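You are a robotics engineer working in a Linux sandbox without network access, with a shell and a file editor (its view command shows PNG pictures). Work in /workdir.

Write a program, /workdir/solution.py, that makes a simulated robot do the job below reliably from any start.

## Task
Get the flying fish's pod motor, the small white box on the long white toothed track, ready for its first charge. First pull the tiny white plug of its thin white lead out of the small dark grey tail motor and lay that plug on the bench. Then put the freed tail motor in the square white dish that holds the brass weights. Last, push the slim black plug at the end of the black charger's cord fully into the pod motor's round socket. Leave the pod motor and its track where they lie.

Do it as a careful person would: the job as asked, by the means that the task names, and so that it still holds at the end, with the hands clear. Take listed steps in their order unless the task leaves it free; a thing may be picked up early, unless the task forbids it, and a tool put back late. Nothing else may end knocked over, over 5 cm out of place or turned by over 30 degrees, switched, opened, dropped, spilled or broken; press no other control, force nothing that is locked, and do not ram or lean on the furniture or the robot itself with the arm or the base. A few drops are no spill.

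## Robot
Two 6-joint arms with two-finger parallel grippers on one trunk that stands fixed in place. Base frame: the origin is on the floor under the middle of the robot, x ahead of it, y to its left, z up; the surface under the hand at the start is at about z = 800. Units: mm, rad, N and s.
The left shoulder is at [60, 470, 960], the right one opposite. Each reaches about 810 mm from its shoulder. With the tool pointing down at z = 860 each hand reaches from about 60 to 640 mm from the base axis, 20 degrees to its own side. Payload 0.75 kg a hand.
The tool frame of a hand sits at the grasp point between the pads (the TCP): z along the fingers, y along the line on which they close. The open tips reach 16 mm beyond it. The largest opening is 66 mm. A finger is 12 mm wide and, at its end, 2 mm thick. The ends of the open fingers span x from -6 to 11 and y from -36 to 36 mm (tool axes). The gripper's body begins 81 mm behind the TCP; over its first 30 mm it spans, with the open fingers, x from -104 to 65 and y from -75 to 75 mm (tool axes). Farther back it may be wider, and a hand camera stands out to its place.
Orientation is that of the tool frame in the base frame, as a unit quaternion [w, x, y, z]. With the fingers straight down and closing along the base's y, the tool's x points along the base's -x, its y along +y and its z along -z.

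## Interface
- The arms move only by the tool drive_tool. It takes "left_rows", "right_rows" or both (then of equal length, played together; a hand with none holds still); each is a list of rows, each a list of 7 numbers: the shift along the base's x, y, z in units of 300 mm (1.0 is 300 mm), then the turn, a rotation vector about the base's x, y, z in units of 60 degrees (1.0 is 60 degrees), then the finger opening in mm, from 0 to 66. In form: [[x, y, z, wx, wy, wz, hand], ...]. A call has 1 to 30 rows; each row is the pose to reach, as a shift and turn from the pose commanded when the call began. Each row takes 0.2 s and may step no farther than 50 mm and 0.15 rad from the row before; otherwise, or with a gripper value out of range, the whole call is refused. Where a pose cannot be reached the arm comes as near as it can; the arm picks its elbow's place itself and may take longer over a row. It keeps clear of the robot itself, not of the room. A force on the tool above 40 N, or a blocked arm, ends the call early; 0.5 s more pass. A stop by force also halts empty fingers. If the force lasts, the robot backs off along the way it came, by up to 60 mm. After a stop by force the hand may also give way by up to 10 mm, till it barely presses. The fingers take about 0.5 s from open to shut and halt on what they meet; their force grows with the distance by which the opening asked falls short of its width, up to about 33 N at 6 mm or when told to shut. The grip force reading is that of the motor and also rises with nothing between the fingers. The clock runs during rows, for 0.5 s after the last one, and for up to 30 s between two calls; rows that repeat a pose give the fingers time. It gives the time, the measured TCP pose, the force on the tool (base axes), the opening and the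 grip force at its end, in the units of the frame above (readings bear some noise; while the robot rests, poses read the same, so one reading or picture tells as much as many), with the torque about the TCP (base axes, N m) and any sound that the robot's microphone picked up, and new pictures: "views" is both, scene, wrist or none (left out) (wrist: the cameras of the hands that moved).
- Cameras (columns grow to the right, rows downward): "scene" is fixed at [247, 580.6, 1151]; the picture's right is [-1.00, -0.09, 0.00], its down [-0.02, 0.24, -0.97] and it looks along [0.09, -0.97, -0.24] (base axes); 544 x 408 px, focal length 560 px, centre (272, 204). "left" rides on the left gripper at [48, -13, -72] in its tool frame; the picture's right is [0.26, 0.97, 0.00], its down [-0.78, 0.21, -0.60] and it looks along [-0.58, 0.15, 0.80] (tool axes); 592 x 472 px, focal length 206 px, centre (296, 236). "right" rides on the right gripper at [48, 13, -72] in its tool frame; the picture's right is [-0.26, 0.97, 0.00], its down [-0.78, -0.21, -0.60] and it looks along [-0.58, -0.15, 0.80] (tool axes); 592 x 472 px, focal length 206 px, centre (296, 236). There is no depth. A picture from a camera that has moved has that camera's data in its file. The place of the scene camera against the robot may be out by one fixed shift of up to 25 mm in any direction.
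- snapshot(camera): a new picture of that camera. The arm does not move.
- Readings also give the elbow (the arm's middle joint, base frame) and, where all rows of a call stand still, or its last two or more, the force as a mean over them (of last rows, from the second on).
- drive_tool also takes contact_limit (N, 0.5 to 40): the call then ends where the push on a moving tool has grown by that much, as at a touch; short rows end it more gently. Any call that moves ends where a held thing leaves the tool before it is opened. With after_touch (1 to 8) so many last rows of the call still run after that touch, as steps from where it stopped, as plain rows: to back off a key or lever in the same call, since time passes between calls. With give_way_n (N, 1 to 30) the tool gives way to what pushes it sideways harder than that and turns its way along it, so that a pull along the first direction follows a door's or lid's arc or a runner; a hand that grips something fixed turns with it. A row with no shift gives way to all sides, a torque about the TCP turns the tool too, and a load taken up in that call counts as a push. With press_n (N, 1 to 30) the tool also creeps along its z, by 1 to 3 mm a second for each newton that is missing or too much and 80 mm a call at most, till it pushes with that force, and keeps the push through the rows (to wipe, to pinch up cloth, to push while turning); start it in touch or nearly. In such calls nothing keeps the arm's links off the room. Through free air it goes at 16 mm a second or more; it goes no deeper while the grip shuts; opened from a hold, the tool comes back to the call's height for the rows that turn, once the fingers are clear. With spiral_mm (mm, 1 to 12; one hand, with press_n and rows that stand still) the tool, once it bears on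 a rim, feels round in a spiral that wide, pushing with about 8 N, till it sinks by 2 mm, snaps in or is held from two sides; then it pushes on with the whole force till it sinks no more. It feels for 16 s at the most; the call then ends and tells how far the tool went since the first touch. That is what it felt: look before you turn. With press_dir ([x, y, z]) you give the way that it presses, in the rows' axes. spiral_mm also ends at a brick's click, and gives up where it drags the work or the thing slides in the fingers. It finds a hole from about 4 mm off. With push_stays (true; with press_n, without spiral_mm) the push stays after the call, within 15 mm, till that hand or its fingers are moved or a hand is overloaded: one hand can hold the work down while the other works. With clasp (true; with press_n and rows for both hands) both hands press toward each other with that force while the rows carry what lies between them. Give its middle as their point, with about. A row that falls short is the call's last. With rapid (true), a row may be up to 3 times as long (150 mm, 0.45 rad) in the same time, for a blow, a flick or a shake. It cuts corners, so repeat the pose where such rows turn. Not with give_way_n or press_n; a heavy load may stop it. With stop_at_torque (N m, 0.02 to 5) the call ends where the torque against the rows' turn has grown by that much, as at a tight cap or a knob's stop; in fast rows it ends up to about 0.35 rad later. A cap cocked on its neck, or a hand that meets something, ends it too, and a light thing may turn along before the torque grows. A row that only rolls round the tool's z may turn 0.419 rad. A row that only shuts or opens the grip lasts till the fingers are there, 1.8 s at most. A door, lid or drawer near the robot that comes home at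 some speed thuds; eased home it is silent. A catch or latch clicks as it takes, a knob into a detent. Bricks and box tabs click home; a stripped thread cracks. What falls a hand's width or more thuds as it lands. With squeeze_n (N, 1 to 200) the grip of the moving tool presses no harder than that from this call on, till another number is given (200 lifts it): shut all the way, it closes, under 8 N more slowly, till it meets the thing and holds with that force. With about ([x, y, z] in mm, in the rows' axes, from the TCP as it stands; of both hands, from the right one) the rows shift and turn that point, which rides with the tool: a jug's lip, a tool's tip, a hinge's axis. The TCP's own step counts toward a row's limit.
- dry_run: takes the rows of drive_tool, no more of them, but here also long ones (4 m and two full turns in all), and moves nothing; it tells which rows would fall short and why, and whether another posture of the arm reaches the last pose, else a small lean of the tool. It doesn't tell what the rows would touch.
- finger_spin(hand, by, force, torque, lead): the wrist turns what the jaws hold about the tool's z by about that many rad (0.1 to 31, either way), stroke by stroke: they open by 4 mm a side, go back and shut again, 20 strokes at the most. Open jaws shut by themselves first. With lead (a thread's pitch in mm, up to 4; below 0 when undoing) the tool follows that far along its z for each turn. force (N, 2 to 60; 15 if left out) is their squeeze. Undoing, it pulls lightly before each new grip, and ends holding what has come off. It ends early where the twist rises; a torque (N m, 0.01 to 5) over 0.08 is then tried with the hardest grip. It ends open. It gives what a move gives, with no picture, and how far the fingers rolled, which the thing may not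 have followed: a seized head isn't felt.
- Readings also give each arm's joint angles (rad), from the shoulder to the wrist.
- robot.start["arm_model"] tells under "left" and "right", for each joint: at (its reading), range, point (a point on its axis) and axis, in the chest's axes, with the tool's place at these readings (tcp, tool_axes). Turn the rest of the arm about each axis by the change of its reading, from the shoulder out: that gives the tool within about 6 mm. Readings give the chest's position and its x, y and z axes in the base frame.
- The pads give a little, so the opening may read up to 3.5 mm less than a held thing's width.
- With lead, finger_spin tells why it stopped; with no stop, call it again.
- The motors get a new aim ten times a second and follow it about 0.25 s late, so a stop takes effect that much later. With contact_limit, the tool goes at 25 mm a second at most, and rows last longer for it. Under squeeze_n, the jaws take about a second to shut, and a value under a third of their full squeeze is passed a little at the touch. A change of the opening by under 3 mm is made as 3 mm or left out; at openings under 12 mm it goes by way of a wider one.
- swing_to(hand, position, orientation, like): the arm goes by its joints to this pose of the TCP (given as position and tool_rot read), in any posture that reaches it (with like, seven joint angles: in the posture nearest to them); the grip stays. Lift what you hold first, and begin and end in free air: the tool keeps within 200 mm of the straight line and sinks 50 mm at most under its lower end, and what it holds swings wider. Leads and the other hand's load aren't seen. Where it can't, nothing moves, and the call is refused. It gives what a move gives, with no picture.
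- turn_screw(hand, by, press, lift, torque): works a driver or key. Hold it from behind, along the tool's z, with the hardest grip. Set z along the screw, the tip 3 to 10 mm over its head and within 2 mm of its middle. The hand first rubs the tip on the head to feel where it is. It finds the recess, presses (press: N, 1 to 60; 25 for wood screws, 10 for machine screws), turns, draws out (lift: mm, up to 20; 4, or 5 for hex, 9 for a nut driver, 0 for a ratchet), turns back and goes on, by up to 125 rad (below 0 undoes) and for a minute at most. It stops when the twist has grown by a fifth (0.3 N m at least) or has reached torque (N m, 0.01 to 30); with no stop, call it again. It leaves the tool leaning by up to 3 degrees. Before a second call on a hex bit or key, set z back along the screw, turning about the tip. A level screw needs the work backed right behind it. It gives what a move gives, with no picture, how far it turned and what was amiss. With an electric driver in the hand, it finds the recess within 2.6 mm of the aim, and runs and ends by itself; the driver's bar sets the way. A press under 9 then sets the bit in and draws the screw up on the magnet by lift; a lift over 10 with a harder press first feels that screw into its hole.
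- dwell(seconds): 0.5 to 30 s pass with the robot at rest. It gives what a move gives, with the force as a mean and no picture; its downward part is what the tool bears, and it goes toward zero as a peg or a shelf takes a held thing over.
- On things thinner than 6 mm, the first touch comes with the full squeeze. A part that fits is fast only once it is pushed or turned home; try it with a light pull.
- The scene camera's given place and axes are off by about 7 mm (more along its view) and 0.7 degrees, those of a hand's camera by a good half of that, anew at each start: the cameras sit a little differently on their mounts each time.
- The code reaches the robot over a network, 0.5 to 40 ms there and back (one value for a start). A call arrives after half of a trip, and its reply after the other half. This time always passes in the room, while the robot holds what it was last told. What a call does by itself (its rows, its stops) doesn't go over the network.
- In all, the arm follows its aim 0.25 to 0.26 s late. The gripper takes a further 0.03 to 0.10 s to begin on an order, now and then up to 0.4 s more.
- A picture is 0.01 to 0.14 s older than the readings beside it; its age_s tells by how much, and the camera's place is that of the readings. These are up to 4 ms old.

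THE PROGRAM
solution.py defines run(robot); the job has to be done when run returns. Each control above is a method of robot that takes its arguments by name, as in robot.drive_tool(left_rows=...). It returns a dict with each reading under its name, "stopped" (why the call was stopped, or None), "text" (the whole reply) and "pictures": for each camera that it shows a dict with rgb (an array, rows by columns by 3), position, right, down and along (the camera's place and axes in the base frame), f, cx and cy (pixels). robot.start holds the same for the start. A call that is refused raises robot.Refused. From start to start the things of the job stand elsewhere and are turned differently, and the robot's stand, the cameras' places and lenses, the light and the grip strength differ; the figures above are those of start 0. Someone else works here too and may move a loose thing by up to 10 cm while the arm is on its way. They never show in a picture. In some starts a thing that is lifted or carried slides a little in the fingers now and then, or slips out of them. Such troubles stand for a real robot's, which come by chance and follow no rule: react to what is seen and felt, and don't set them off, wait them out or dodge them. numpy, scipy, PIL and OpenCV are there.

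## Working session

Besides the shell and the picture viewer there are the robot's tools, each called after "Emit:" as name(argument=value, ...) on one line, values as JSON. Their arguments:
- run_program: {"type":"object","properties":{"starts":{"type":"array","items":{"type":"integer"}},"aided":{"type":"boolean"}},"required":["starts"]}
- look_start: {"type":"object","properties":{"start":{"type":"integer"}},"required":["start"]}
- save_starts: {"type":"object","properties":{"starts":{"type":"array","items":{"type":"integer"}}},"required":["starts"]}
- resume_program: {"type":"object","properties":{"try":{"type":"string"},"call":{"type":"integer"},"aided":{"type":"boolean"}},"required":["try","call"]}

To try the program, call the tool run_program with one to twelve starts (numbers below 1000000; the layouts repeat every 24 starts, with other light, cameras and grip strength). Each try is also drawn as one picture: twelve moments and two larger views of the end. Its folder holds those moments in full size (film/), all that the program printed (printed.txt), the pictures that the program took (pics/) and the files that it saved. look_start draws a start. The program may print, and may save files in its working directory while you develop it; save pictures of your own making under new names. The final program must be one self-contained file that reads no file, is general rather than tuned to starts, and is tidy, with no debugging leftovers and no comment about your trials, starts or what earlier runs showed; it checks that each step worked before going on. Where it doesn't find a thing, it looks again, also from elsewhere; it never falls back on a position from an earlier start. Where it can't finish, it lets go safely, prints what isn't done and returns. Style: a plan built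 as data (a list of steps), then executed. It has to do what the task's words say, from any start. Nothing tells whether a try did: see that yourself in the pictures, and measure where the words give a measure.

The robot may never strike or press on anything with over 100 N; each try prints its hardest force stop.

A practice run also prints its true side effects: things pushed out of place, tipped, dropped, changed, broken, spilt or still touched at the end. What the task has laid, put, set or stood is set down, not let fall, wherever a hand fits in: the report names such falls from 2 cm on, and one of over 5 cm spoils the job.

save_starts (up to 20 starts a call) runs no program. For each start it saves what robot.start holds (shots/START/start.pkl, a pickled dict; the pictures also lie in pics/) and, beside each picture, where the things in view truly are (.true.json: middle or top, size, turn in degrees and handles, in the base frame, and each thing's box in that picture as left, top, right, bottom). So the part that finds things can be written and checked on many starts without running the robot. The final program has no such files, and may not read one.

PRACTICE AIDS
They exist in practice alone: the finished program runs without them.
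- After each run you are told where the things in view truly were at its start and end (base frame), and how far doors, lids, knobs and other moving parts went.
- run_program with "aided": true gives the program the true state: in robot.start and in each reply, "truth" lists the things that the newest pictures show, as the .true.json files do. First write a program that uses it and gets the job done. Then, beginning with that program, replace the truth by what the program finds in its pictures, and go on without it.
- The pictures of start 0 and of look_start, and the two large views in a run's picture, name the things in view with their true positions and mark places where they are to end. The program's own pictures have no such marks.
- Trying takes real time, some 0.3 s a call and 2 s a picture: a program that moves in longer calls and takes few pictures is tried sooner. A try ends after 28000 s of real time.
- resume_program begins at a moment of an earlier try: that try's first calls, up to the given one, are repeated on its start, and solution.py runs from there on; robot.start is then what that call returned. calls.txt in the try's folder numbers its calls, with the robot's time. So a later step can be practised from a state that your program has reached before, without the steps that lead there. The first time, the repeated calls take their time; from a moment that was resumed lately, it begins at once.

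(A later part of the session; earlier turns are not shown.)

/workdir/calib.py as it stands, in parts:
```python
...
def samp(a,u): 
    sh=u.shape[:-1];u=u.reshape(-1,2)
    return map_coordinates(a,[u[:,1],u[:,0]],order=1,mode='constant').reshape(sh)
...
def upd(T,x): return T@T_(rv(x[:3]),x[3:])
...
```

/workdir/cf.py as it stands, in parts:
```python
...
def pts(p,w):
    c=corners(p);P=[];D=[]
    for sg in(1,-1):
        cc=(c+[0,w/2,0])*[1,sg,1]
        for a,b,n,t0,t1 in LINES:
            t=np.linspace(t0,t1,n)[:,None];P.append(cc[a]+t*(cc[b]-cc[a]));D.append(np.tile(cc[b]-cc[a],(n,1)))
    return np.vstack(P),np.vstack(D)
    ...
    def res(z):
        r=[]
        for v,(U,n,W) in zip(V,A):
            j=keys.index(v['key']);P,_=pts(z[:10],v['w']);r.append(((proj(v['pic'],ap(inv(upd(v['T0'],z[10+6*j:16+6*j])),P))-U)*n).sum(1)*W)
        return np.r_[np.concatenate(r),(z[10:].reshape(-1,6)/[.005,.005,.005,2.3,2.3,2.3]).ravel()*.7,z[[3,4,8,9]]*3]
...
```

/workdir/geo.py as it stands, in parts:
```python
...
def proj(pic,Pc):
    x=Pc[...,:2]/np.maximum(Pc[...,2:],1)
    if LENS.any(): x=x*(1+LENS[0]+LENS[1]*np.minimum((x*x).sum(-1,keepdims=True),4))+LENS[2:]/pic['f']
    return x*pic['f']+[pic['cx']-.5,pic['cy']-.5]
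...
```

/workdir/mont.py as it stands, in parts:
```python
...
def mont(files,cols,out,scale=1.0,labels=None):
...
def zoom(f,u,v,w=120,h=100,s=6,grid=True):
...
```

```bash
cd /workdir && cat models0.py && cat calib.py && cat cf.py && cat mont.py && cat body.py
```

```text
from geo import *
P0=dict(pl_x=16,pl_y=38,pl_in=14,pl_z=1.5,fl_x=12,fl_y=15,fl_z0=3,fl_z1=5,gb_x=9.5,gb_y=13,gb_z0=5,gb_z1=26,gb_r=2.5,cy_r=5,cy_z=17,cy_y=-30,cap_r=6,cap_y=-34.5,pg_x=3,pg_z=2,pg_y=-43.5,pf_x=3.5,pf_z=2.5,
 po_x=3,po_y=6,po_z=37,ro_x=2.5,ro_y=42,ro_z0=38,ro_z1=40.5,pin_y=40,pin_r=1.3,pin_z=50,
 tr_x=11,tr_y=180,tr_z=2,st_x=9,st_y=176,st_z=9,pd_x0=-14,pd_x1=16,pd_y0=-22,pd_y1=24,pd_z0=8,pd_z1=40,pd_r=1,so_x=-5,so_z=30,so_r=4,sw_x=-3,sw_y=9,sw_hx=2.5,sw_hy=2.5,sw_z=44,
 di_h=50,di_r=12,di_b=46,di_br=10,di_w=3,cp_r=4.5,cp_y0=-8,cp_y1=12,cp_y2=21,cp_b=1.75,cp_t=-20,cp_tr=2.2,cp_tr1=3.5)
def motor(p):
    g=lambda *k:[p[x] for x in k];globals().update(p)
    return [(box(-pl_x,pl_x,-pl_y,-pl_in,0,pl_z),'s'),(box(-pl_x,pl_x,pl_in,pl_y,0,pl_z),'s'),(box(-fl_x,fl_x,-fl_y,fl_y,fl_z0,fl_z1),'s'),
     (box(-gb_x,gb_x,-gb_y,gb_y,gb_z0,gb_z1,gb_r),'s'),(cyl(1,0,cy_z,cy_r,cy_y,-gb_y),'s'),(cyl(1,0,cy_z,cap_r,cap_y,cy_y),'s'),
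     (box(-pg_x,pg_x,pg_y+1,cap_y,cy_z-pg_z,cy_z+pg_z),'s'),(box(-pf_x,pf_x,pg_y,pg_y+1.2,cy_z-pf_z,cy_z+pf_z),'s'),
     (box(-po_x,po_x,-po_y,po_y,gb_z1,po_z),'s'),(box(-ro_x,ro_x,-ro_y,ro_y,ro_z0,ro_z1),'s'),(cyl(2,0,pin_y,pin_r,ro_z1,pin_z,n=8),'s'),(cyl(2,0,-pin_y,pin_r,ro_z1,pin_z,n=8),'s')]
def pod(p):
    globals().update(p)
    return [(box(-tr_x,tr_x,-tr_y,tr_y,0,tr_z),'s'),(box(-st_x,st_x,st_y,tr_y,tr_z,st_z),'s'),(box(-st_x,st_x,-tr_y,-st_y,tr_z,st_z),'s'),
     (box(pd_x0,pd_x1,pd_y0,pd_y1,pd_z0,pd_z1),'u'),(box(pd_x0,pd_x1,lo_y0,pd_y1,lo_z0,pd_z0),'o'),(box(-12,12,-27,27,2,13),'o'),(cyl(1,so_x,so_z,so_r,pd_y0-.1,pd_y0),'s'),(box(sw_x-sw_hx,sw_x+sw_hx,sw_y-sw_hy,sw_y+sw_hy,pd_z1,sw_z),'s')]
def dish(p):
    globals().update(p)
    return [(np.vstack([rsq(di_h,di_r,22),rsq(di_b,di_br,0)]),'g')]+[(cyl(2,a,b,5.5,4,18),'s') for a,b in((-20,-20),(0,20),(20,0))]
def plug(p):
    globals().update(p)
    return [(cyl(1,0,4.5,cp_r,cp_y0,cp_y1),'s'),(cyl(1,0,4.5,cp_b,cp_y1,cp_y2),'s'),(cyl(1,0,4.5,cp_tr,cp_t,cp_y0,cp_tr1),'s')]
MK=dict(motor=motor,pod=pod,dish=dish,plug=plug)
from models0 import *
from mont import *
import pickle,sys
from scipy.optimize import least_squares
def feat(pic,sig):
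    f=pic['rgb'].astype('f4');l=f.mean(2);norm=cv2.GaussianBlur(l,(0,0),6)+15;c=(f[...,0]-.6*f[...,1]-.4*f[...,2])*1.5
    out=[]
    for a,s in((l,sig),(c,max(sig,1.2))):
        a=cv2.GaussianBlur(a,(0,0),s);out.append((cv2.Sobel(a,-1,1,0,ksize=1)/2/norm,cv2.Sobel(a,-1,0,1,ksize=1)/2/norm))
    return out
def samp(a,u): 
    sh=u.shape[:-1];u=u.reshape(-1,2)
    return map_coordinates(a,[u[:,1],u[:,0]],order=1,mode='constant').reshape(sh)
def resp(F,u,n):
    r=0
    for gx,gy in F:
        a,b=samp(gx,u),samp(gy,u);gn=a*n[...,0]+b*n[...,1];r=r+gn**4/(a*a+b*b+1e-9)
    return np.sqrt(r)
def samples(pic,M,Tco,mask):
    i,sil=M.visible(inv(Tco)[:3,3]);Pc=ap(Tco,M.p[i]);u=proj(pic,Pc);t=proj(pic,ap(Tco,M.p[i]+.1*M.t[i]))-u
    L=np.linalg.norm(t,axis=1)+1e-9;n=np.c_[-t[:,1],t[:,0]]/L[:,None];w=np.minimum(L*10*M.w[i],3)
    ok=(Pc[:,2]>20)&(samp(mask,u)>0.99)
    return i[ok],u[ok],n[ok],w[ok]
def assoc(F,u,n,rad):
    s=np.arange(-rad,rad+.01,.25 if rad<5 else .5);r=resp(F,u[:,None]+s[:,None]*n[:,None],n[:,None])
    pk=np.zeros_like(r,bool);pk[:,1:-1]=(r[:,1:-1]>=r[:,:-2])&(r[:,1:-1]>r[:,2:])
    sc=np.where(pk,np.minimum(r,0.08+.2*r)*np.exp(-(s/rad)**2),0);j=sc.argmax(1);k=np.arange(len(j));j=np.clip(j,1,len(s)-2)
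    a,b,c=r[k,j-1],r[k,j],r[k,j+1];d=s[j]+np.clip(.5*(a-c)/(a-2*b+c-1e-9),-1,1)*(s[1]-s[0])
    return d,np.clip(sc[k,j]/0.04,0,1)
def fmask(pics):
    m=np.max([cv2.blur(p['rgb'],(5,5)).astype('f4')@[-.3,.8,.5]/np.median(p['rgb'][:150,:,1]) for p in pics],0)
    m=(m>0.85).astype('u1');m[:3]=0;m[-3:]=0;m[:,:3]=0;m[:,-3:]=0
    return cv2.erode(m,np.ones((5,5),'u1')).astype('f4')
def upd(T,x): return T@T_(rv(x[:3]),x[3:])
def fitcam(pic,Ms,poses,mask,T,coarse=True,prior=(0.1,20)):
    T0=T.copy()
    if coarse:
        F=feat(pic,2.0);S=[(n,*samples(pic,Ms[n],inv(T)@poses[n],mask)) for n in poses]
        P=np.vstack([ap(inv(T)@poses[n],Ms[n].p[i]) for n,i,u,nn,w in S]);N=np.vstack([s[3] for s in S]);W=np.concatenate([s[4] for s in S])
        if len(P)<20: return T,0,9
        k=np.random.default_rng(0).choice(len(P),400,p=W/W.sum());P,N=P[k],N[k]
        rng=np.random.default_rng(1);mu=np.zeros(6);sd=np.r_[.035,.035,.035,5,5,5];C=np.diag(sd**2)
        for it in range(14):
            X=rng.multivariate_normal(mu,C,3000 if it<2 else 600);R=Rot.from_rotvec(X[:,:3]).as_matrix()
            u=proj(pic,np.einsum('kpi,kij->kpj',P[None]-X[:,None,3:],R))
            sc=(np.minimum(resp(F,u,N[None]),.08)*samp(mask,u)).mean(1);e=X[np.argsort(-sc)[:30]];mu=e.mean(0);C=np.cov(e.T)*1.3
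        T=upd(T,mu)
    F=feat(pic,0.8)
    for rad in (5,4,3,2,2,1.5,1.5):
        A=[]
        for n in poses:
            i,u,nn,w=samples(pic,Ms[n],inv(T)@poses[n],mask)
            if len(i): d,c=assoc(F,u,nn,rad);A.append((ap(poses[n],Ms[n].p[i]),u+d[:,None]*nn,nn,np.sqrt(w*c)))
        if not A: return T,0,9
        P,U,N,W=[np.concatenate(a) for a in zip(*A)]
        def res(x):
            Tn=upd(T,x);D=inv(T0)@Tn
            return np.r_[((proj(pic,ap(inv(Tn),P))-U)*N).sum(1)*W,lg(D[:3,:3])/prior[0],D[:3,3]/prior[1]]
        r=least_squares(res,np.zeros(6),loss='cauchy',f_scale=rad/3,x_scale=[.01]*3+[1]*3,max_nfev=8);T=upd(T,r.x)
    return T,(W**2).sum(),np.median(np.abs(r.fun[:-6][W>.5])) if (W>.5).any() else 9
def joint(views,P,names,iters=(3,2.5,2,2,1.5,1.5),sig=1.5,lens=False):
    from scipy.sparse import lil_matrix
    P00=dict(P)
    for rad in iters:
        Ms={k:Model(f(P)) for k,f in MK.items()}
        dP={}
        for k,f in MK.items():
            M=Ms[k];base=M.parts;D=np.zeros((len(M.p),3,len(names)))
            for j,nm in enumerate(names):
                q=dict(P);q[nm]+=0.1;new=f(q)
                for pi in range(len(base)):
                    d=(new[pi][0]-base[pi][0])/0.1;m=M.k==pi
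                    D[m,:,j]=d[M.i0[m]]*(1-M.f[m,None])+d[M.i1[m]]*M.f[m,None]
            dP[k]=D
        n=len(names)+4;H=np.eye(n)/sig**2*30;g=-np.array([P[a]-P00[a] for a in names]+[0]*4)/sig**2*30*.2;back=[];tot=[]
        for v in views:
            pic,T=v['pic'],v['T'];F=v.setdefault('F',feat(pic,.8));JA=[];JB=[];R=[]
            for k,pose in v['poses'].items():
                Tco=inv(T)@pose;i,u,nn,w=samples(pic,Ms[k],Tco,v['mask'])
                if not len(i): continue
                d,c=assoc(F,u,nn,rad);W=np.sqrt(w*c/(1+(d/(rad/3))**2));Pc=ap(Tco,Ms[k].p[i])
                G=np.c_[nn,-(nn*Pc[:,:2]).sum(1)/Pc[:,2]]*pic['f']/Pc[:,2:]
                JA.append(np.c_[np.cross(G,Pc),-G]*W[:,None]);xn=Pc[:,:2]/Pc[:,2:];rr=(xn*nn).sum(1)*pic['f'];JB.append(np.c_[np.einsum('pi,pij->pj',G@Tco[:3,:3],dP[k][i]),np.c_[rr,rr*(xn*xn).sum(1),nn]*lens]*W[:,None]);R.append(d*W);tot.append(np.abs(d[c>.5]))
            A,B,r=np.vstack(JA),np.vstack(JB),np.concatenate(R);Hi=inv(A.T@A+np.diag([1e3]*3+[.05]*3))
            H+=B.T@B-B.T@A@Hi@A.T@B;g+=B.T@r-B.T@A@Hi@A.T@r;back.append((Hi@A.T@r,Hi@A.T@B))
        x=np.linalg.solve(H,g)*1.3
        for v,(a,b) in zip(views,back): v['T']=upd(v['T'],a-b@x)
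        for j,a in enumerate(names): P[a]+=x[j]
        LENS[:]+=x[-4:]
        print(np.round(LENS*[100,100,1,1],2).tolist(),'rad',rad,'med',np.median(np.concatenate(tot)).round(3),'step',np.abs(x).max().round(2))
    return P
def over(v,Ms,u=None,w=120,h=100,s=5):
    pic=v['pic'];im=pic['rgb'][...,::-1].copy()
    if u is None:
        for n in v['poses']: draw(im,pic,Ms[n],inv(v['T'])@v['poses'][n])
        return im
    if isinstance(u,str): u=proj(pic,ap(inv(v['T'])@v['poses'][u],[0,0,20]))
    o=zoom(im,u[0],u[1],w,h,s,False)
    for n in v['poses']: draw(o,pic,Ms[n],inv(v['T'])@v['poses'][n],s,(int(u[0]-w/2),int(u[1]-h/2)))
    return o
from calib import *
np.set_printoptions(precision=2,suppress=True,linewidth=200)
def quat2R(q): return Rot.from_quat([q[1],q[2],q[3],q[0]]).as_matrix()
V=[]
def add(o,h,key):
    pic=o['pictures'][h];Tt=T_(quat2R(o[h+'_tool_rot']),o[h+'_position']);V.append(dict(pic=pic,T0=inv(Tt)@camT(pic),w=o[h+'_grip_width'],key=key,h=h))
for s in range(24):
    o=pickle.load(open(f'shots/{s}/start.pkl','rb'))
    for h in('left','right'): add(o,h,(s,h))
L=pickle.load(open('runs/005_start0/log.pkl','rb'))
for k in (1,2,3):
    for h in('left','right'): add(L[k],h,(0,h))
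print(V[0]['T0'],V[1]['T0'],V[3]['T0'][:3,3],[v['pic']['f'] for v in V[:12]],[v['w'] for v in V[:12]])
# lines of one finger: tip corners and root corners
p=np.array([-0.5,10.5,1.,0.,0., -18,22,16,0.,0.])
def corners(p):
    xa,xb,t0,ya,yb,xc,xd,t1,yc,yd=p
    return np.array([(xa,ya,16),(xb,yb,16),(xb,t0,16),(xc,yc,-30),(xd,t1,-30)])
LINES=[(0,1,4,.15,.85),(0,3,30,.05,1.3),(2,4,24,.05,.9)]
def pts(p,w):
    c=corners(p);P=[];D=[]
    for sg in(1,-1):
        cc=(c+[0,w/2,0])*[1,sg,1]
        for a,b,n,t0,t1 in LINES:
            t=np.linspace(t0,t1,n)[:,None];P.append(cc[a]+t*(cc[b]-cc[a]));D.append(np.tile(cc[b]-cc[a],(n,1)))
    return np.vstack(P),np.vstack(D)
keys=sorted({v['key'] for v in V});X={k:np.zeros(6) for k in keys}
for v in V: v['F']=feat(v['pic'],.8)[:1]
for rad in (14,12,8,6,4,3,2,2):
    A=[]
    for v in V:
        P,D=pts(p,v['w']);Ti=inv(upd(v['T0'],X[v['key']]));u=proj(v['pic'],ap(Ti,P));t=proj(v['pic'],ap(Ti,P+.01*D))-u;n=np.c_[-t[:,1],t[:,0]]/np.linalg.norm(t,axis=1)[:,None]
        d,c=assoc(v['F'],u,n,rad)
        if v['w']<50: c[34:58]*=np.arange(24)<10
        A.append((u+d[:,None]*n,n,np.sqrt(c/(1+(d/(rad/3))**2))))
    def res(z):
        r=[]
        for v,(U,n,W) in zip(V,A):
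            j=keys.index(v['key']);P,_=pts(z[:10],v['w']);r.append(((proj(v['pic'],ap(inv(upd(v['T0'],z[10+6*j:16+6*j])),P))-U)*n).sum(1)*W)
        return np.r_[np.concatenate(r),(z[10:].reshape(-1,6)/[.005,.005,.005,2.3,2.3,2.3]).ravel()*.7,z[[3,4,8,9]]*3]
    z=np.r_[p,np.concatenate([X[k] for k in keys])]
    r0=res(z);J=np.zeros((len(r0),len(z)));npt=116
    for j in range(10): e=np.zeros(len(z));e[j]=1e-3;J[:,j]=(res(z+e)-r0)/1e-3
    owner=np.r_[np.repeat([keys.index(v['key']) for v in V],npt),np.repeat(np.arange(len(keys)),6),[-1]*4]
    for j in range(6):
        e=np.zeros(len(z));e[10+j::6]=1e-4;d=(res(z+e)-r0)/1e-4;m=owner>=0;J[np.nonzero(m)[0],10+6*owner[m]+j]=d[m]
    z=z-np.linalg.lstsq(J,r0,rcond=None)[0];p=z[:10];X={k:z[10+6*j:16+6*j] for j,k in enumerate(keys)}
    print(rad,p,np.median(np.abs(res(z)[:-300])).round(3))
x=z[10:].reshape(-1,6)*[57.3,57.3,57.3,1,1,1];print(x.mean(0),x.std(0));print(x[:4])
out=[]
for v in V[2:4]+V[10:12]+V[-3:-1]:
    im=zoom(np.ascontiguousarray(v['pic']['rgb'][...,::-1]),296,260,300,220,2,False);u=proj(v['pic'],ap(inv(upd(v['T0'],X[v['key']])),pts(p,v['w'])[0]))
    for a in u: cv2.circle(im,tuple(((a-[146,150])*16+4).astype(int)),6,(0,255,0),-1,cv2.LINE_AA,3)
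    out.append(im)
mont(out,3,'v/a.png')
import sys,cv2,numpy as np
def mont(files,cols,out,scale=1.0,labels=None):
    ims=[cv2.imread(f) if isinstance(f,str) else f for f in files]
    ims=[cv2.resize(i,None,fx=scale,fy=scale,interpolation=cv2.INTER_AREA if scale<1 else cv2.INTER_CUBIC) for i in ims]
    h=max(i.shape[0] for i in ims);w=max(i.shape[1] for i in ims)
    rows=(len(ims)+cols-1)//cols
    M=np.zeros((rows*h,cols*w,3),np.uint8)
    for k,i in enumerate(ims):
        if labels: cv2.putText(i,str(labels[k]),(4,16),0,0.5,(0,255,255),1)
        M[k//cols*h:k//cols*h+i.shape[0],k%cols*w:k%cols*w+i.shape[1]]=i
    cv2.imwrite(out,M)
def zoom(f,u,v,w=120,h=100,s=6,grid=True):
    im=cv2.imread(f) if isinstance(f,str) else f
    x0,y0=int(u-w/2),int(v-h/2)
    M=np.array([[s,0,-x0*s+(s-1)/2],[0,s,-y0*s+(s-1)/2]],float)
    o=cv2.warpAffine(im,M,(w*s,h*s),flags=cv2.INTER_CUBIC)
    o=(255*(o/255.)**0.7).astype(np.uint8)
    if grid:
        for x in range((x0//10+1)*10,x0+w,10):
            X=int((x-x0)*s+(s-1)/2);cv2.line(o,(X,0),(X,6),(0,255,255),1)
            if x%20==0: cv2.putText(o,str(x),(X-12,18),0,0.4,(0,255,255),1)
        for y in range((y0//10+1)*10,y0+h,10):
            Y=int((y-y0)*s+(s-1)/2);cv2.line(o,(0,Y),(6,Y),(0,255,255),1)
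            if y%20==0: cv2.putText(o,str(y),(8,Y+4),0,0.4,(0,255,255),1)
    return o
def rect(pic,z,x0,x1,y0,y1,s=2,grid=50):
    # top view: columns = -y ... rows = -x
    ys=np.arange(y1,y0,-1/s);xs=np.arange(x1,x0,-1/s)
    Y,X=np.meshgrid(ys,xs)
    d=np.stack([X,Y,np.full_like(X,z)],-1)-np.array(pic['position'])
    Z=d@np.array(pic['along']);u=pic['cx']-.5+pic['f']*(d@np.array(pic['right']))/Z;v=pic['cy']-.5+pic['f']*(d@np.array(pic['down']))/Z
    u[Z<1]=-9
    o=cv2.remap(np.ascontiguousarray(pic['rgb'][...,::-1]),u.astype('f4'),v.astype('f4'),cv2.INTER_CUBIC)
    if grid:
        for y in range(int(np.ceil(y0/grid))*grid,int(y1),grid):
            c=int((y1-y)*s);cv2.line(o,(c,0),(c,8),(0,255,255));cv2.putText(o,str(y),(c-12,20),0,0.4,(0,255,255))
        for x in range(int(np.ceil(x0/grid))*grid,int(x1),grid):
            c=int((x1-x)*s);cv2.line(o,(0,c),(8,c),(0,255,255));cv2.putText(o,str(x),(10,c+4),0,0.4,(0,255,255))
    return o
def run(robot):
    b=Bot(robot)
    b.move(left=([330,200,960],ori(-60,0),66),right=([380,-280,960],ori(45,0),66),hold=2,views='wrist',quiet=True)
    for g in (45,25,9,0,66): b.move(left=(None,None,g),right=(None,None,g),hold=4,views='both' if g in(0,45) else 'wrist',quiet=True)
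    def dry(tag,**t):
        a={h+'_rows':[[*((np.array(p)-b.cmd[h][0])/300),*(lg(R@b.cmd[h][1].T)/np.radians(60)),20]] for h,(p,R) in t.items()}
        print(tag,robot.dry_run(**a)['text'][:260].replace('\n',' | '))
    for al in (25,30,35,40):
        dry(('under',al),left=([400,0,830],ori(-90,al)),right=([400,-45,825],ori(90,al)))
    for al in (20,25,30,35):
        dry(('top',al),left=([400,0,830],ori(90,-al)),right=([400,-45,825],ori(-90,-al)))
    for al in (25,30,35):
        dry(('Lunder Rtop',al),left=([400,0,830],ori(-90,al)),right=([400,-45,825],ori(-90,-al)))
    def view(h,tgt,yaw,tilt,d,fw=0):
        R=ori(yaw,tilt);p=np.array(tgt)-R@np.array([fw,0,d]);p[2]=max(p[2],862 if tilt<30 else 855)
        b.move(**{h:(p,R,66)},hold=2,views='wrist',quiet=True)
    m=[490,-130,820]
    for yaw,tilt,d,fw in [(90,10,70,0),(90,40,60,0),(90,35,70,35),(130,35,60,0),(50,40,60,0),(50,35,60,35),(10,40,60,0),(0,40,65,30),(0,10,60,10),(-30,30,60,0),(-90,-25,50,0),(-90,-25,50,-30),(0,0,100,0)]: view('right',m,yaw,tilt,d,fw)
    b.move(right=([400,-200,930],ori(60,10),66),quiet=True)
    m=[350,-30,828]
    for yaw,tilt,d,fw in [(90,10,60,0),(90,40,50,0),(90,35,60,30),(50,40,55,0),(130,35,55,0),(10,35,55,0),(10,35,55,30),(40,0,80,0)]: view('right',m,yaw,tilt,d,fw)
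    m=[370,-261,805]
    for yaw,tilt,d,fw in [(40,0,90,0),(90,20,50,0),(90,20,50,30),(30,30,60,20),(-30,10,50,30),(0,0,120,0)]: view('right',m,yaw,tilt,d,fw)
    b.move(right=([300,-350,1000],ori(30,10),66),quiet=True)
    m=[350,-25,828]
    for yaw,tilt,d,fw in [(-90,20,90,0),(-90,35,55,0),(-40,35,55,0),(-40,30,55,30),(-130,25,55,0),(-130,25,55,30)]: view('left',m,yaw,tilt,d,fw)
    b.move(left=([380,50,920],ori(-70,30),66),quiet=True)
    m=[459,-18,810]
    for yaw,tilt,d,fw in [(-60,35,80,0),(-60,30,90,30),(-30,35,110,40),(-80,35,90,30)]: view('left',m,yaw,tilt,d,fw)
    b.save()
```

View /workdir/start0/pics/000_scene.png

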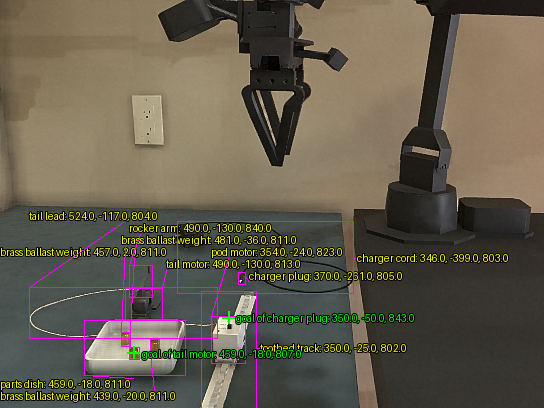

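```bash
cd /workdir && ls runs/005_start0 runs/005_start0/pics | head -80 && python3 -c "
import pickle
v,P=pickle.load(open('views4.pkl','rb'))
print({k:round(float(x),2) for k,x in P.items()})
from mont import *
L=pickle.load(open('runs/005_start0/log.pkl','rb'))
print(L[1]['text'])
print(L[1].keys(), L[1]['pictures']['right'].keys())
ims=[np.ascontiguousarray(L[k]['pictures']['right']['rgb'][...,::-1]) for k in (1,2,3,4,5,17)]
mont(ims,3,'v/a.png',labels=[1,2,3,4,5,17])
"
```

```text
runs/005_start0:
calls.txt
film
film.png
log.pkl
pics
printed.txt
solution.py

runs/005_start0/pics:
000_left.json
000_left.png
000_right.json
000_right.png
000_scene.json
000_scene.png
001_left.json
001_left.png
001_right.json
001_right.png
002_left.json
002_left.png
002_right.json
002_right.png
002_scene.json
002_scene.png
003_left.json
003_left.png
003_right.json
003_right.png
004_left.json
004_left.png
004_right.json
004_right.png
005_left.json
005_left.png
005_right.json
005_right.png
005_scene.json
005_scene.png
006_left.json
006_left.png
006_right.json
006_right.png
018_right.json
018_right.png
019_right.json
019_right.png
021_right.json
021_right.png
022_right.json
022_right.png
023_right.json
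023_right.png
025_right.json
025_right.png
026_right.json
026_right.png
027_right.json
027_right.png
028_right.json
028_right.png
030_right.json
030_right.png
031_right.json
031_right.png
033_right.json
033_right.png
034_right.json
034_right.png
037_right.json
037_right.png
038_right.json
038_right.png
039_right.json
039_right.png
041_right.json
041_right.png
042_right.json
042_right.png
{'pl_x': 16.0, 'pl_y': 38.0, 'pl_in': 11.73, 'pl_z': 0.36, 'fl_x': 10.82, 'fl_y': 15.13, 'fl_z0': 0.95, 'fl_z1': 4.25, 'gb_x': 10.64, 'gb_y': 13.9, 'gb_z0': 5.5, 'gb_z1': 26.0, 'gb_r': 4.23, 'cy_r': 4.86, 'cy_z': 16.52, 'cy_y': -28.33, 'cap_r': 6.3, 'cap_y': -33.73, 'pg_x': 3.11, 'pg_z': 1.8, 'pg_y': -43.07, 'pf_x': 3.78, 'pf_z': 2.2, 'po_x': 3.57, 'po_y': 5.57, 'po_z': 41.16, 'ro_x': 3.19, 'ro_y': 40.36, 'ro_z0': 42.92, 'ro_z1': 43.03, 'pin_y': 37.03, 'pin_r': 1.48, 'pin_z': 56.72, 'tr_x': 11.12, 'tr_y': 174.61, 'tr_z': 0.18, 'st_x': 6.83, 'st_y': 171.57, 'st_z': 7.5, 'pd_x0': -15.23, 'pd_x1': 14.57, 'pd_y0': -24.84, 'pd_y1': 20.71, 'pd_z0': 19.47, 'pd_z1': 38.42, 'pd_r': 1.0, 'so_x': -6.73, 'so_z': 28.68, 'so_r': 3.23, 'sw_x': -3.19, 'sw_y': 8.24, 'sw_hx': 2.28, 'sw_hy': 1.64, 'sw_z': 44.22, 'di_h': 50.0, 'di_r': 10.76, 'di_b': 47.43, 'di_br': 11.18, 'di_w': 3.0, 'cp_r': 4.5, 'cp_y0': -9.11, 'cp_y1': 11.68, 'cp_y2': 20.68, 'cp_b': 1.31, 'cp_t': -18.78, 'cp_tr': 3.27, 'cp_tr1': 4.25, 'lo_y0': -18.0, 'lo_z0': 6.0}
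clock: 2.8
left_position: [329.2, 200.4, 958.7]
left_tool_rot: [-0.018, 0.5, 0.866, -0.007]
left_wrist_force: [12.2, -13.5, 2.3]
left_mean force: [11.64, -12.14, 1.69]
left_torque: [0.3, 0.3, 0.0]
left_grip_width: 66.1
left_grip_force: 0.1
left_joint angles: [0.775, 0.141, 0.0, 1.733, 0.023, 1.299, -0.281]
left_elbow: [133.1, 398.9, 1249.0]
right_position: [378.0, -279.6, 963.5]
right_tool_rot: [-0.002, -0.382, 0.924, 0.006]
right_wrist_force: [0.5, 2.5, 6.3]
right_mean force: [0.93, 1.67, 5.99]
right_torque: [-0.2, 0.36, 0.01]
right_grip_width: 66.1
right_grip_force: 0.2
right_joint angles: [0.534, 0.086, 0.0, 1.792, 0.012, 1.265, -0.255]
right_elbow: [132.9, -426.9, 1254.1]
left joints allow a turn about the tool's z of: [2.618, -3.316]
right joints allow a turn about the tool's z of: [3.316, -2.793]
chest position: [0.1, -0.0, 960.0]
chest axes: [[1.0, 0.0, 0.0], [0.0, 1.0, 0.0], [0.0, 0.0, 1.0]]
dict_keys(['stopped', 'text', 'clock', 'left_position', 'left_tool_rot', 'left_wrist_force', 'left_mean force', 'left_torque', 'left_grip_width', 'left_grip_force', 'left_joint angles', 'left_elbow', 'right_position', 'right_tool_rot', 'right_wrist_force', 'right_mean force', 'right_torque', 'right_grip_width', 'right_grip_force', 'right_joint angles', 'right_elbow', "left joints allow a turn about the tool's z of", "right joints allow a turn about the tool's z of", 'chest position', 'chest axes', 'pictures', 'cmd']) dict_keys(['position', 'right', 'down', 'along', 'f', 'cx', 'cy', 'age_s', 'rgb'])
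```

View /workdir/v/a.png

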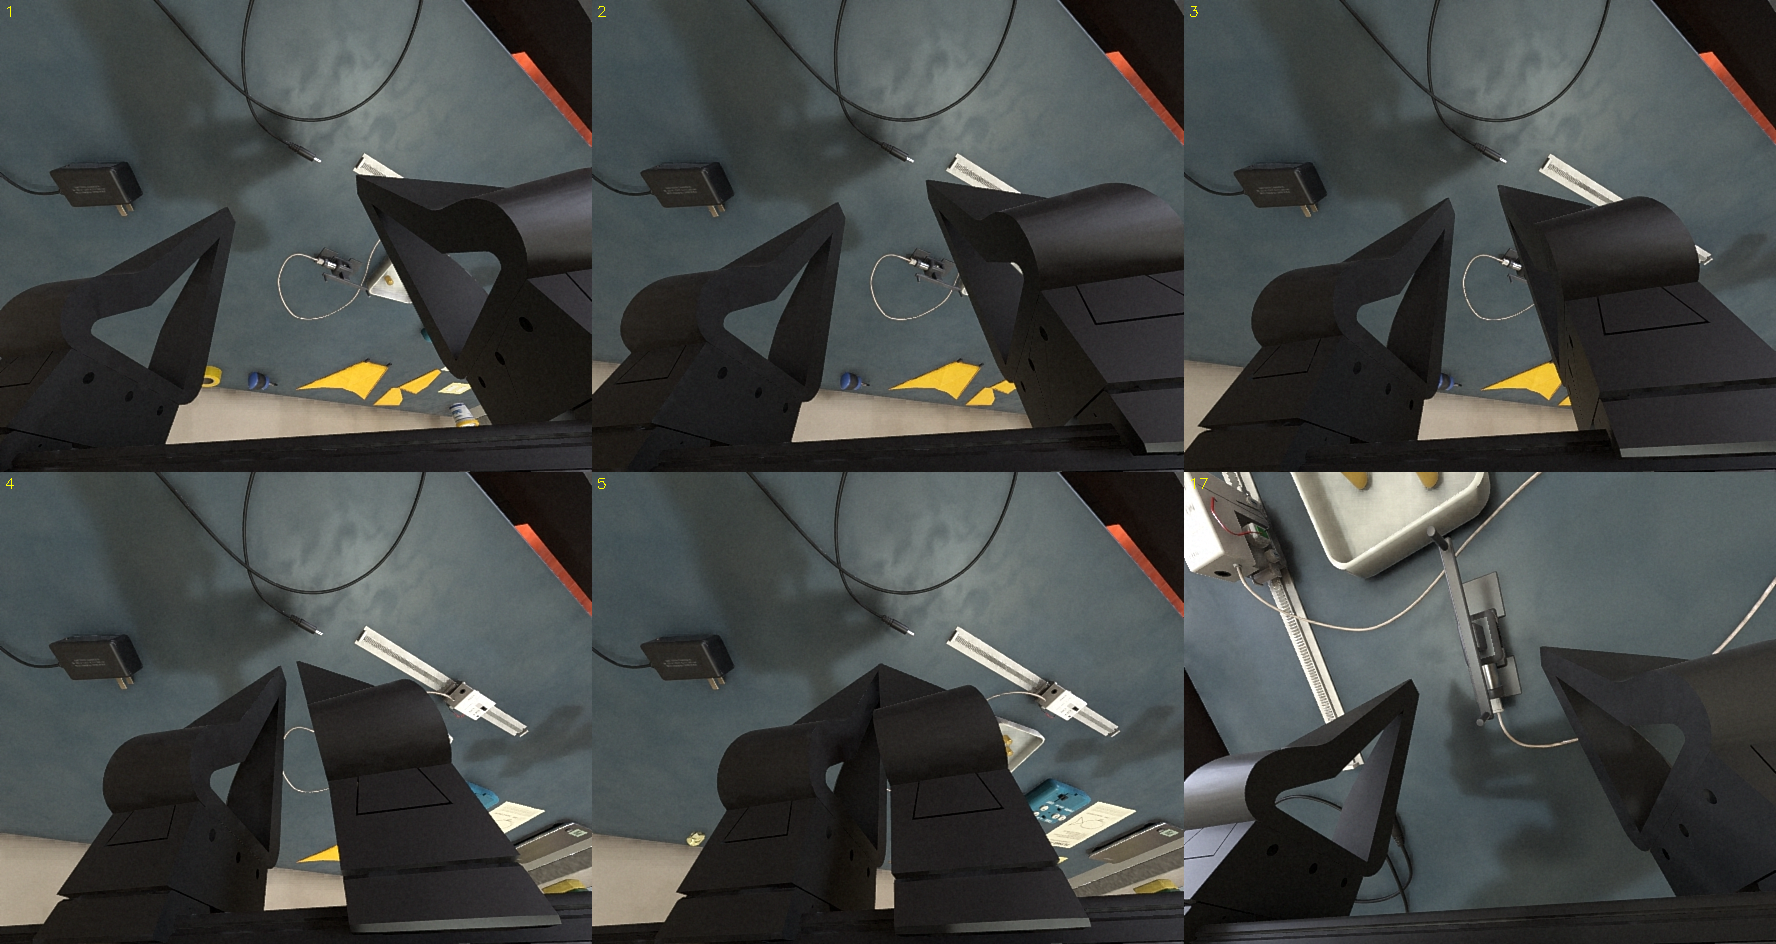

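```bash
cd /workdir && python3 -c "
import pickle
from mont import *
L=pickle.load(open('runs/005_start0/log.pkl','rb'))
g=lambda k,h:(255*(np.ascontiguousarray(L[k]['pictures'][h]['rgb'][...,::-1])/255.)**0.8).astype('u1')
mont([zoom(g(1,'right'),222,225,80,80,7),zoom(g(1,'right'),375,195,80,80,7),zoom(g(4,'right'),290,215,80,80,7),zoom(g(5,'right'),290,215,80,80,7),zoom(g(3,'right'),290,215,80,80,7),zoom(g(4,'left'),300,215,80,80,7)],3,'v/a.png')
"
```

```text
(no output)
```

View /workdir/v/a.png

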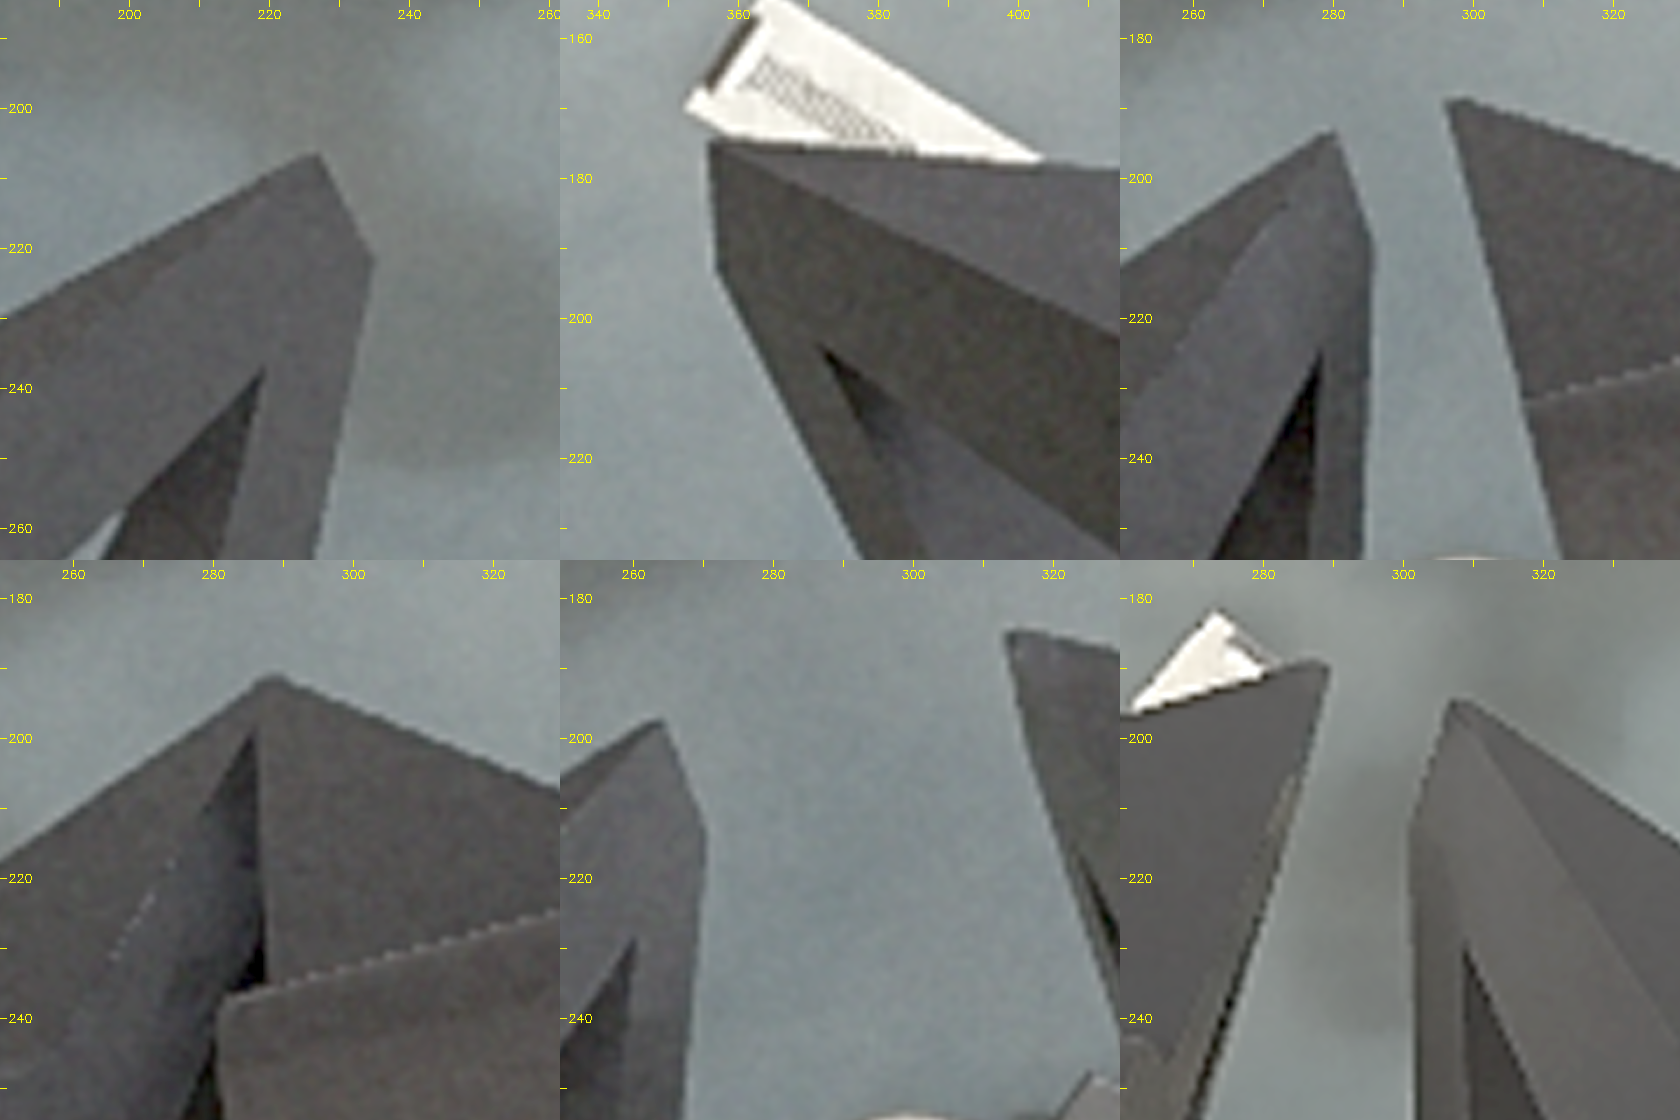

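```bash
cd /workdir && python3 - <<'E'
s=open('cf.py').read()
s=s.replace("p=np.array([-0.5,10.5,1.,0.,0., -18,22,16,0.,0.])","p=np.array([-1,8,.8,0.,0., -15,17,24,0.,0.])")
s=s.replace("(2,4,24,.05,.9)","(2,4,24,.05,.7)")
a=s.index("for v in V: v['F']");b=s.index("    def res(z):")
s=s[:a]+'''
def normals(v,p,X):
    P,D=pts(p,v['w']);Ti=inv(upd(v['T0'],X));u=proj(v['pic'],ap(Ti,P));t=proj(v['pic'],ap(Ti,P+.01*D))-u;n=np.c_[-t[:,1],t[:,0]]/np.linalg.norm(t,axis=1)[:,None]
    sg=np.r_[np.ones(34),-np.ones(24)];sg=np.r_[sg,-sg]
    return ap(Ti,P),u,n*sg[:,None]
def gr(pic,sig):
    a=np.log(cv2.GaussianBlur(pic['rgb'][...,1].astype('f4'),(0,0),sig)+10);return cv2.Sobel(a,-1,1,0,ksize=1)/2,cv2.Sobel(a,-1,0,1,ksize=1)/2
for v in V:
    v['F']=gr(v['pic'],.8)
    if v['w']<60: continue
    G=gr(v['pic'],2);Pc,u,n=normals(v,p,np.zeros(6));g=np.stack(np.meshgrid(np.arange(-12,12.1,.75),np.arange(-12,12.1,.75),np.arange(-12,12.1,1.5)),-1).reshape(-1,3)
    U=proj(v['pic'],Pc[None,::2]-g[:,None]);sc=np.clip(samp(G[0],U)*n[::2,0]+samp(G[1],U)*n[::2,1],-.05,.05).mean(1);X[v['key']][3:]=g[sc.argmax()];print(v['key'],g[sc.argmax()],sc.max().round(3),end=';')
for rad in (6,5,4,3,2,2):
    A=[]
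    for v in V:
        _,u,n=normals(v,p,X[v['key']]);ss=np.arange(-rad,rad+.1,.25);U=u[:,None]+ss[:,None]*n[:,None]
        r=np.maximum(samp(v['F'][0],U)*n[:,:1]+samp(v['F'][1],U)*n[:,1:],0);j=r.argmax(1);w=r**2*(np.abs(ss-ss[j][:,None])<1.3);d=(w*ss).sum(1)/(w.sum(1)+1e-9);c=np.clip(r.max(1)/.08,0,1)**2
        if v['w']<50:
            c[(0 if v['h']=='right' else 58):][:34]=0
        A.append((u+d[:,None]*n,n,np.sqrt(c/(1+(d/(rad/3))**2))))
'''+s[b:]
open('cf.py','w').write(s)
E
python3 cf.py | cut -c1-1500
```

```text
[[  0.26  -0.78  -0.58  48.41]
 [  0.97   0.2    0.15 -13.18]
 [ -0.    -0.6    0.8  -72.3 ]
 [  0.     0.     0.     1.  ]] [[ -0.26  -0.78  -0.58  48.39]
 [  0.97  -0.21  -0.15  13.42]
 [ -0.    -0.6    0.8  -72.52]
 [  0.     0.     0.     1.  ]] [ 48.45  12.82 -72.12] [206.5, 206.5, 206.5, 206.5, 206.5, 206.5, 206.5, 206.5, 206.5, 206.5, 206.5, 206.5] [66.1, 66.1, 65.9, 65.9, 65.9, 65.9, 66.0, 66.0, 66.0, 66.0, 65.9, 65.9]
(0, 'left') [ 0.75 -0.75  9.  ] 0.04;(0, 'right') [0.  0.  4.5] 0.043;(1, 'left') [1.5  0.75 9.  ] 0.041;(1, 'right') [ 3. -6. 12.] 0.033;(2, 'left') [-0.75 -6.   10.5 ] 0.043;(2, 'right') [ 0.  -6.   7.5] 0.042;(3, 'left') [ 6.  -6.   7.5] 0.042;(3, 'right') [ 2.25 -6.   12.  ] 0.04;(4, 'left') [ 0.   -0.75 12.  ] 0.041;(4, 'right') [ 2.25 -2.25 12.  ] 0.038;(5, 'left') [ 2.25 -1.5  12.  ] 0.037;(5, 'right') [-2.25 -3.   12.  ] 0.036;(6, 'left') [ 3. -3. 12.] 0.037;(6, 'right') [0.   2.25 7.5 ] 0.042;(7, 'left') [-4.5   0.75 12.  ] 0.036;(7, 'right') [-2.25 -4.5   7.5 ] 0.041;(8, 'left') [-5.25 -3.   10.5 ] 0.042;(8, 'right') [ 1.5  3.  10.5] 0.042;(9, 'left') [ 0. -3. 12.] 0.041;(9, 'right') [ 0.75 -2.25 10.5 ] 0.042;(10, 'left') [ 4.5  0.  12. ] 0.042;(10, 'right') [-0.75 -3.   12.  ] 0.041;(11, 'left') [-0.75 -5.25 12.  ]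 0.041;(11, 'right') [ 0.75 -5.25  7.5 ] 0.043;(12, 'left') [ 3.  -4.5 10.5] 0.042;(12, 'right') [-4.5  -3.75 12.  ] 0.042;(13, 'left') [-0.75 -7.5   7.5 ] 0.041;(13, 'right') [-4.5 -6.   6. ] 0.043;(14, 'left') [ 0.75 -3.    9.  ] 0.043;(14, 'right') [-2.25 -3.75  9.  ] 0.041;(15, 'left') [-1.5  -0.75 10.5 ] 0.04;(15, 'right') [ 0.75 -7.5  10.5 ] 0.041;(16, 'left') [ 0. -6.  9.] 0.041;(16, 'right') [ 0.75 -1.5  12.  ] 0.042;(17, 'left') [ 0.75 -5.25  6.  ] 0.042;(17, 'right') [-3.75 -4.5  12.  ] 0.039;(18, 'left') [ 2.25 -3.   12.  ] 0.04;(18, 'right') [ 6.  0. 12.] 0.04;(19, 'left') [ 3.75 -3.75 12.  ] 0.041;(19, 'right') [-0.75  2.25 10.5 ] 0.04;(20, '
5 [ -2.36   9.06   2.68   0.89   2.61 -15.86  18.82  21.42   3.5   -0.  ] 0.179
4 [ -1.86   8.92   2.91   0.36   2.24 -16.75  18.82  21.13   3.98   0.  ] 0.114
3 [ -1.46   8.84   2.59   0.12   2.02 -16.71  18.71  20.92   4.     0.  ] 0.101
2 [ -0.96   8.75   2.29  -0.11   1.7  -16.26  18.67  20.51   3.81   0.  ] 0.096
2 [ -0.49   8.66   1.93  -0.31   1.45 -15.87  18.57  20.2    3.65  -0.  ] 0.097
[ 0.04 -0.01 -0.1   0.16 -0.7   1.09] [0.19 0.18 0.27 2.57 2.42 4.3 ]
[[ 0.21  0.03 -0.49  1.33  0.28  2.38]
 [-0.04 -0.16 -0.24  1.32  1.83 -5.39]
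 [ 0.07 -0.18 -0.2   1.72  4.32 -1.06]
 [ 0.19  0.28 -0.21  1.27 -5.59  9.56]]
```

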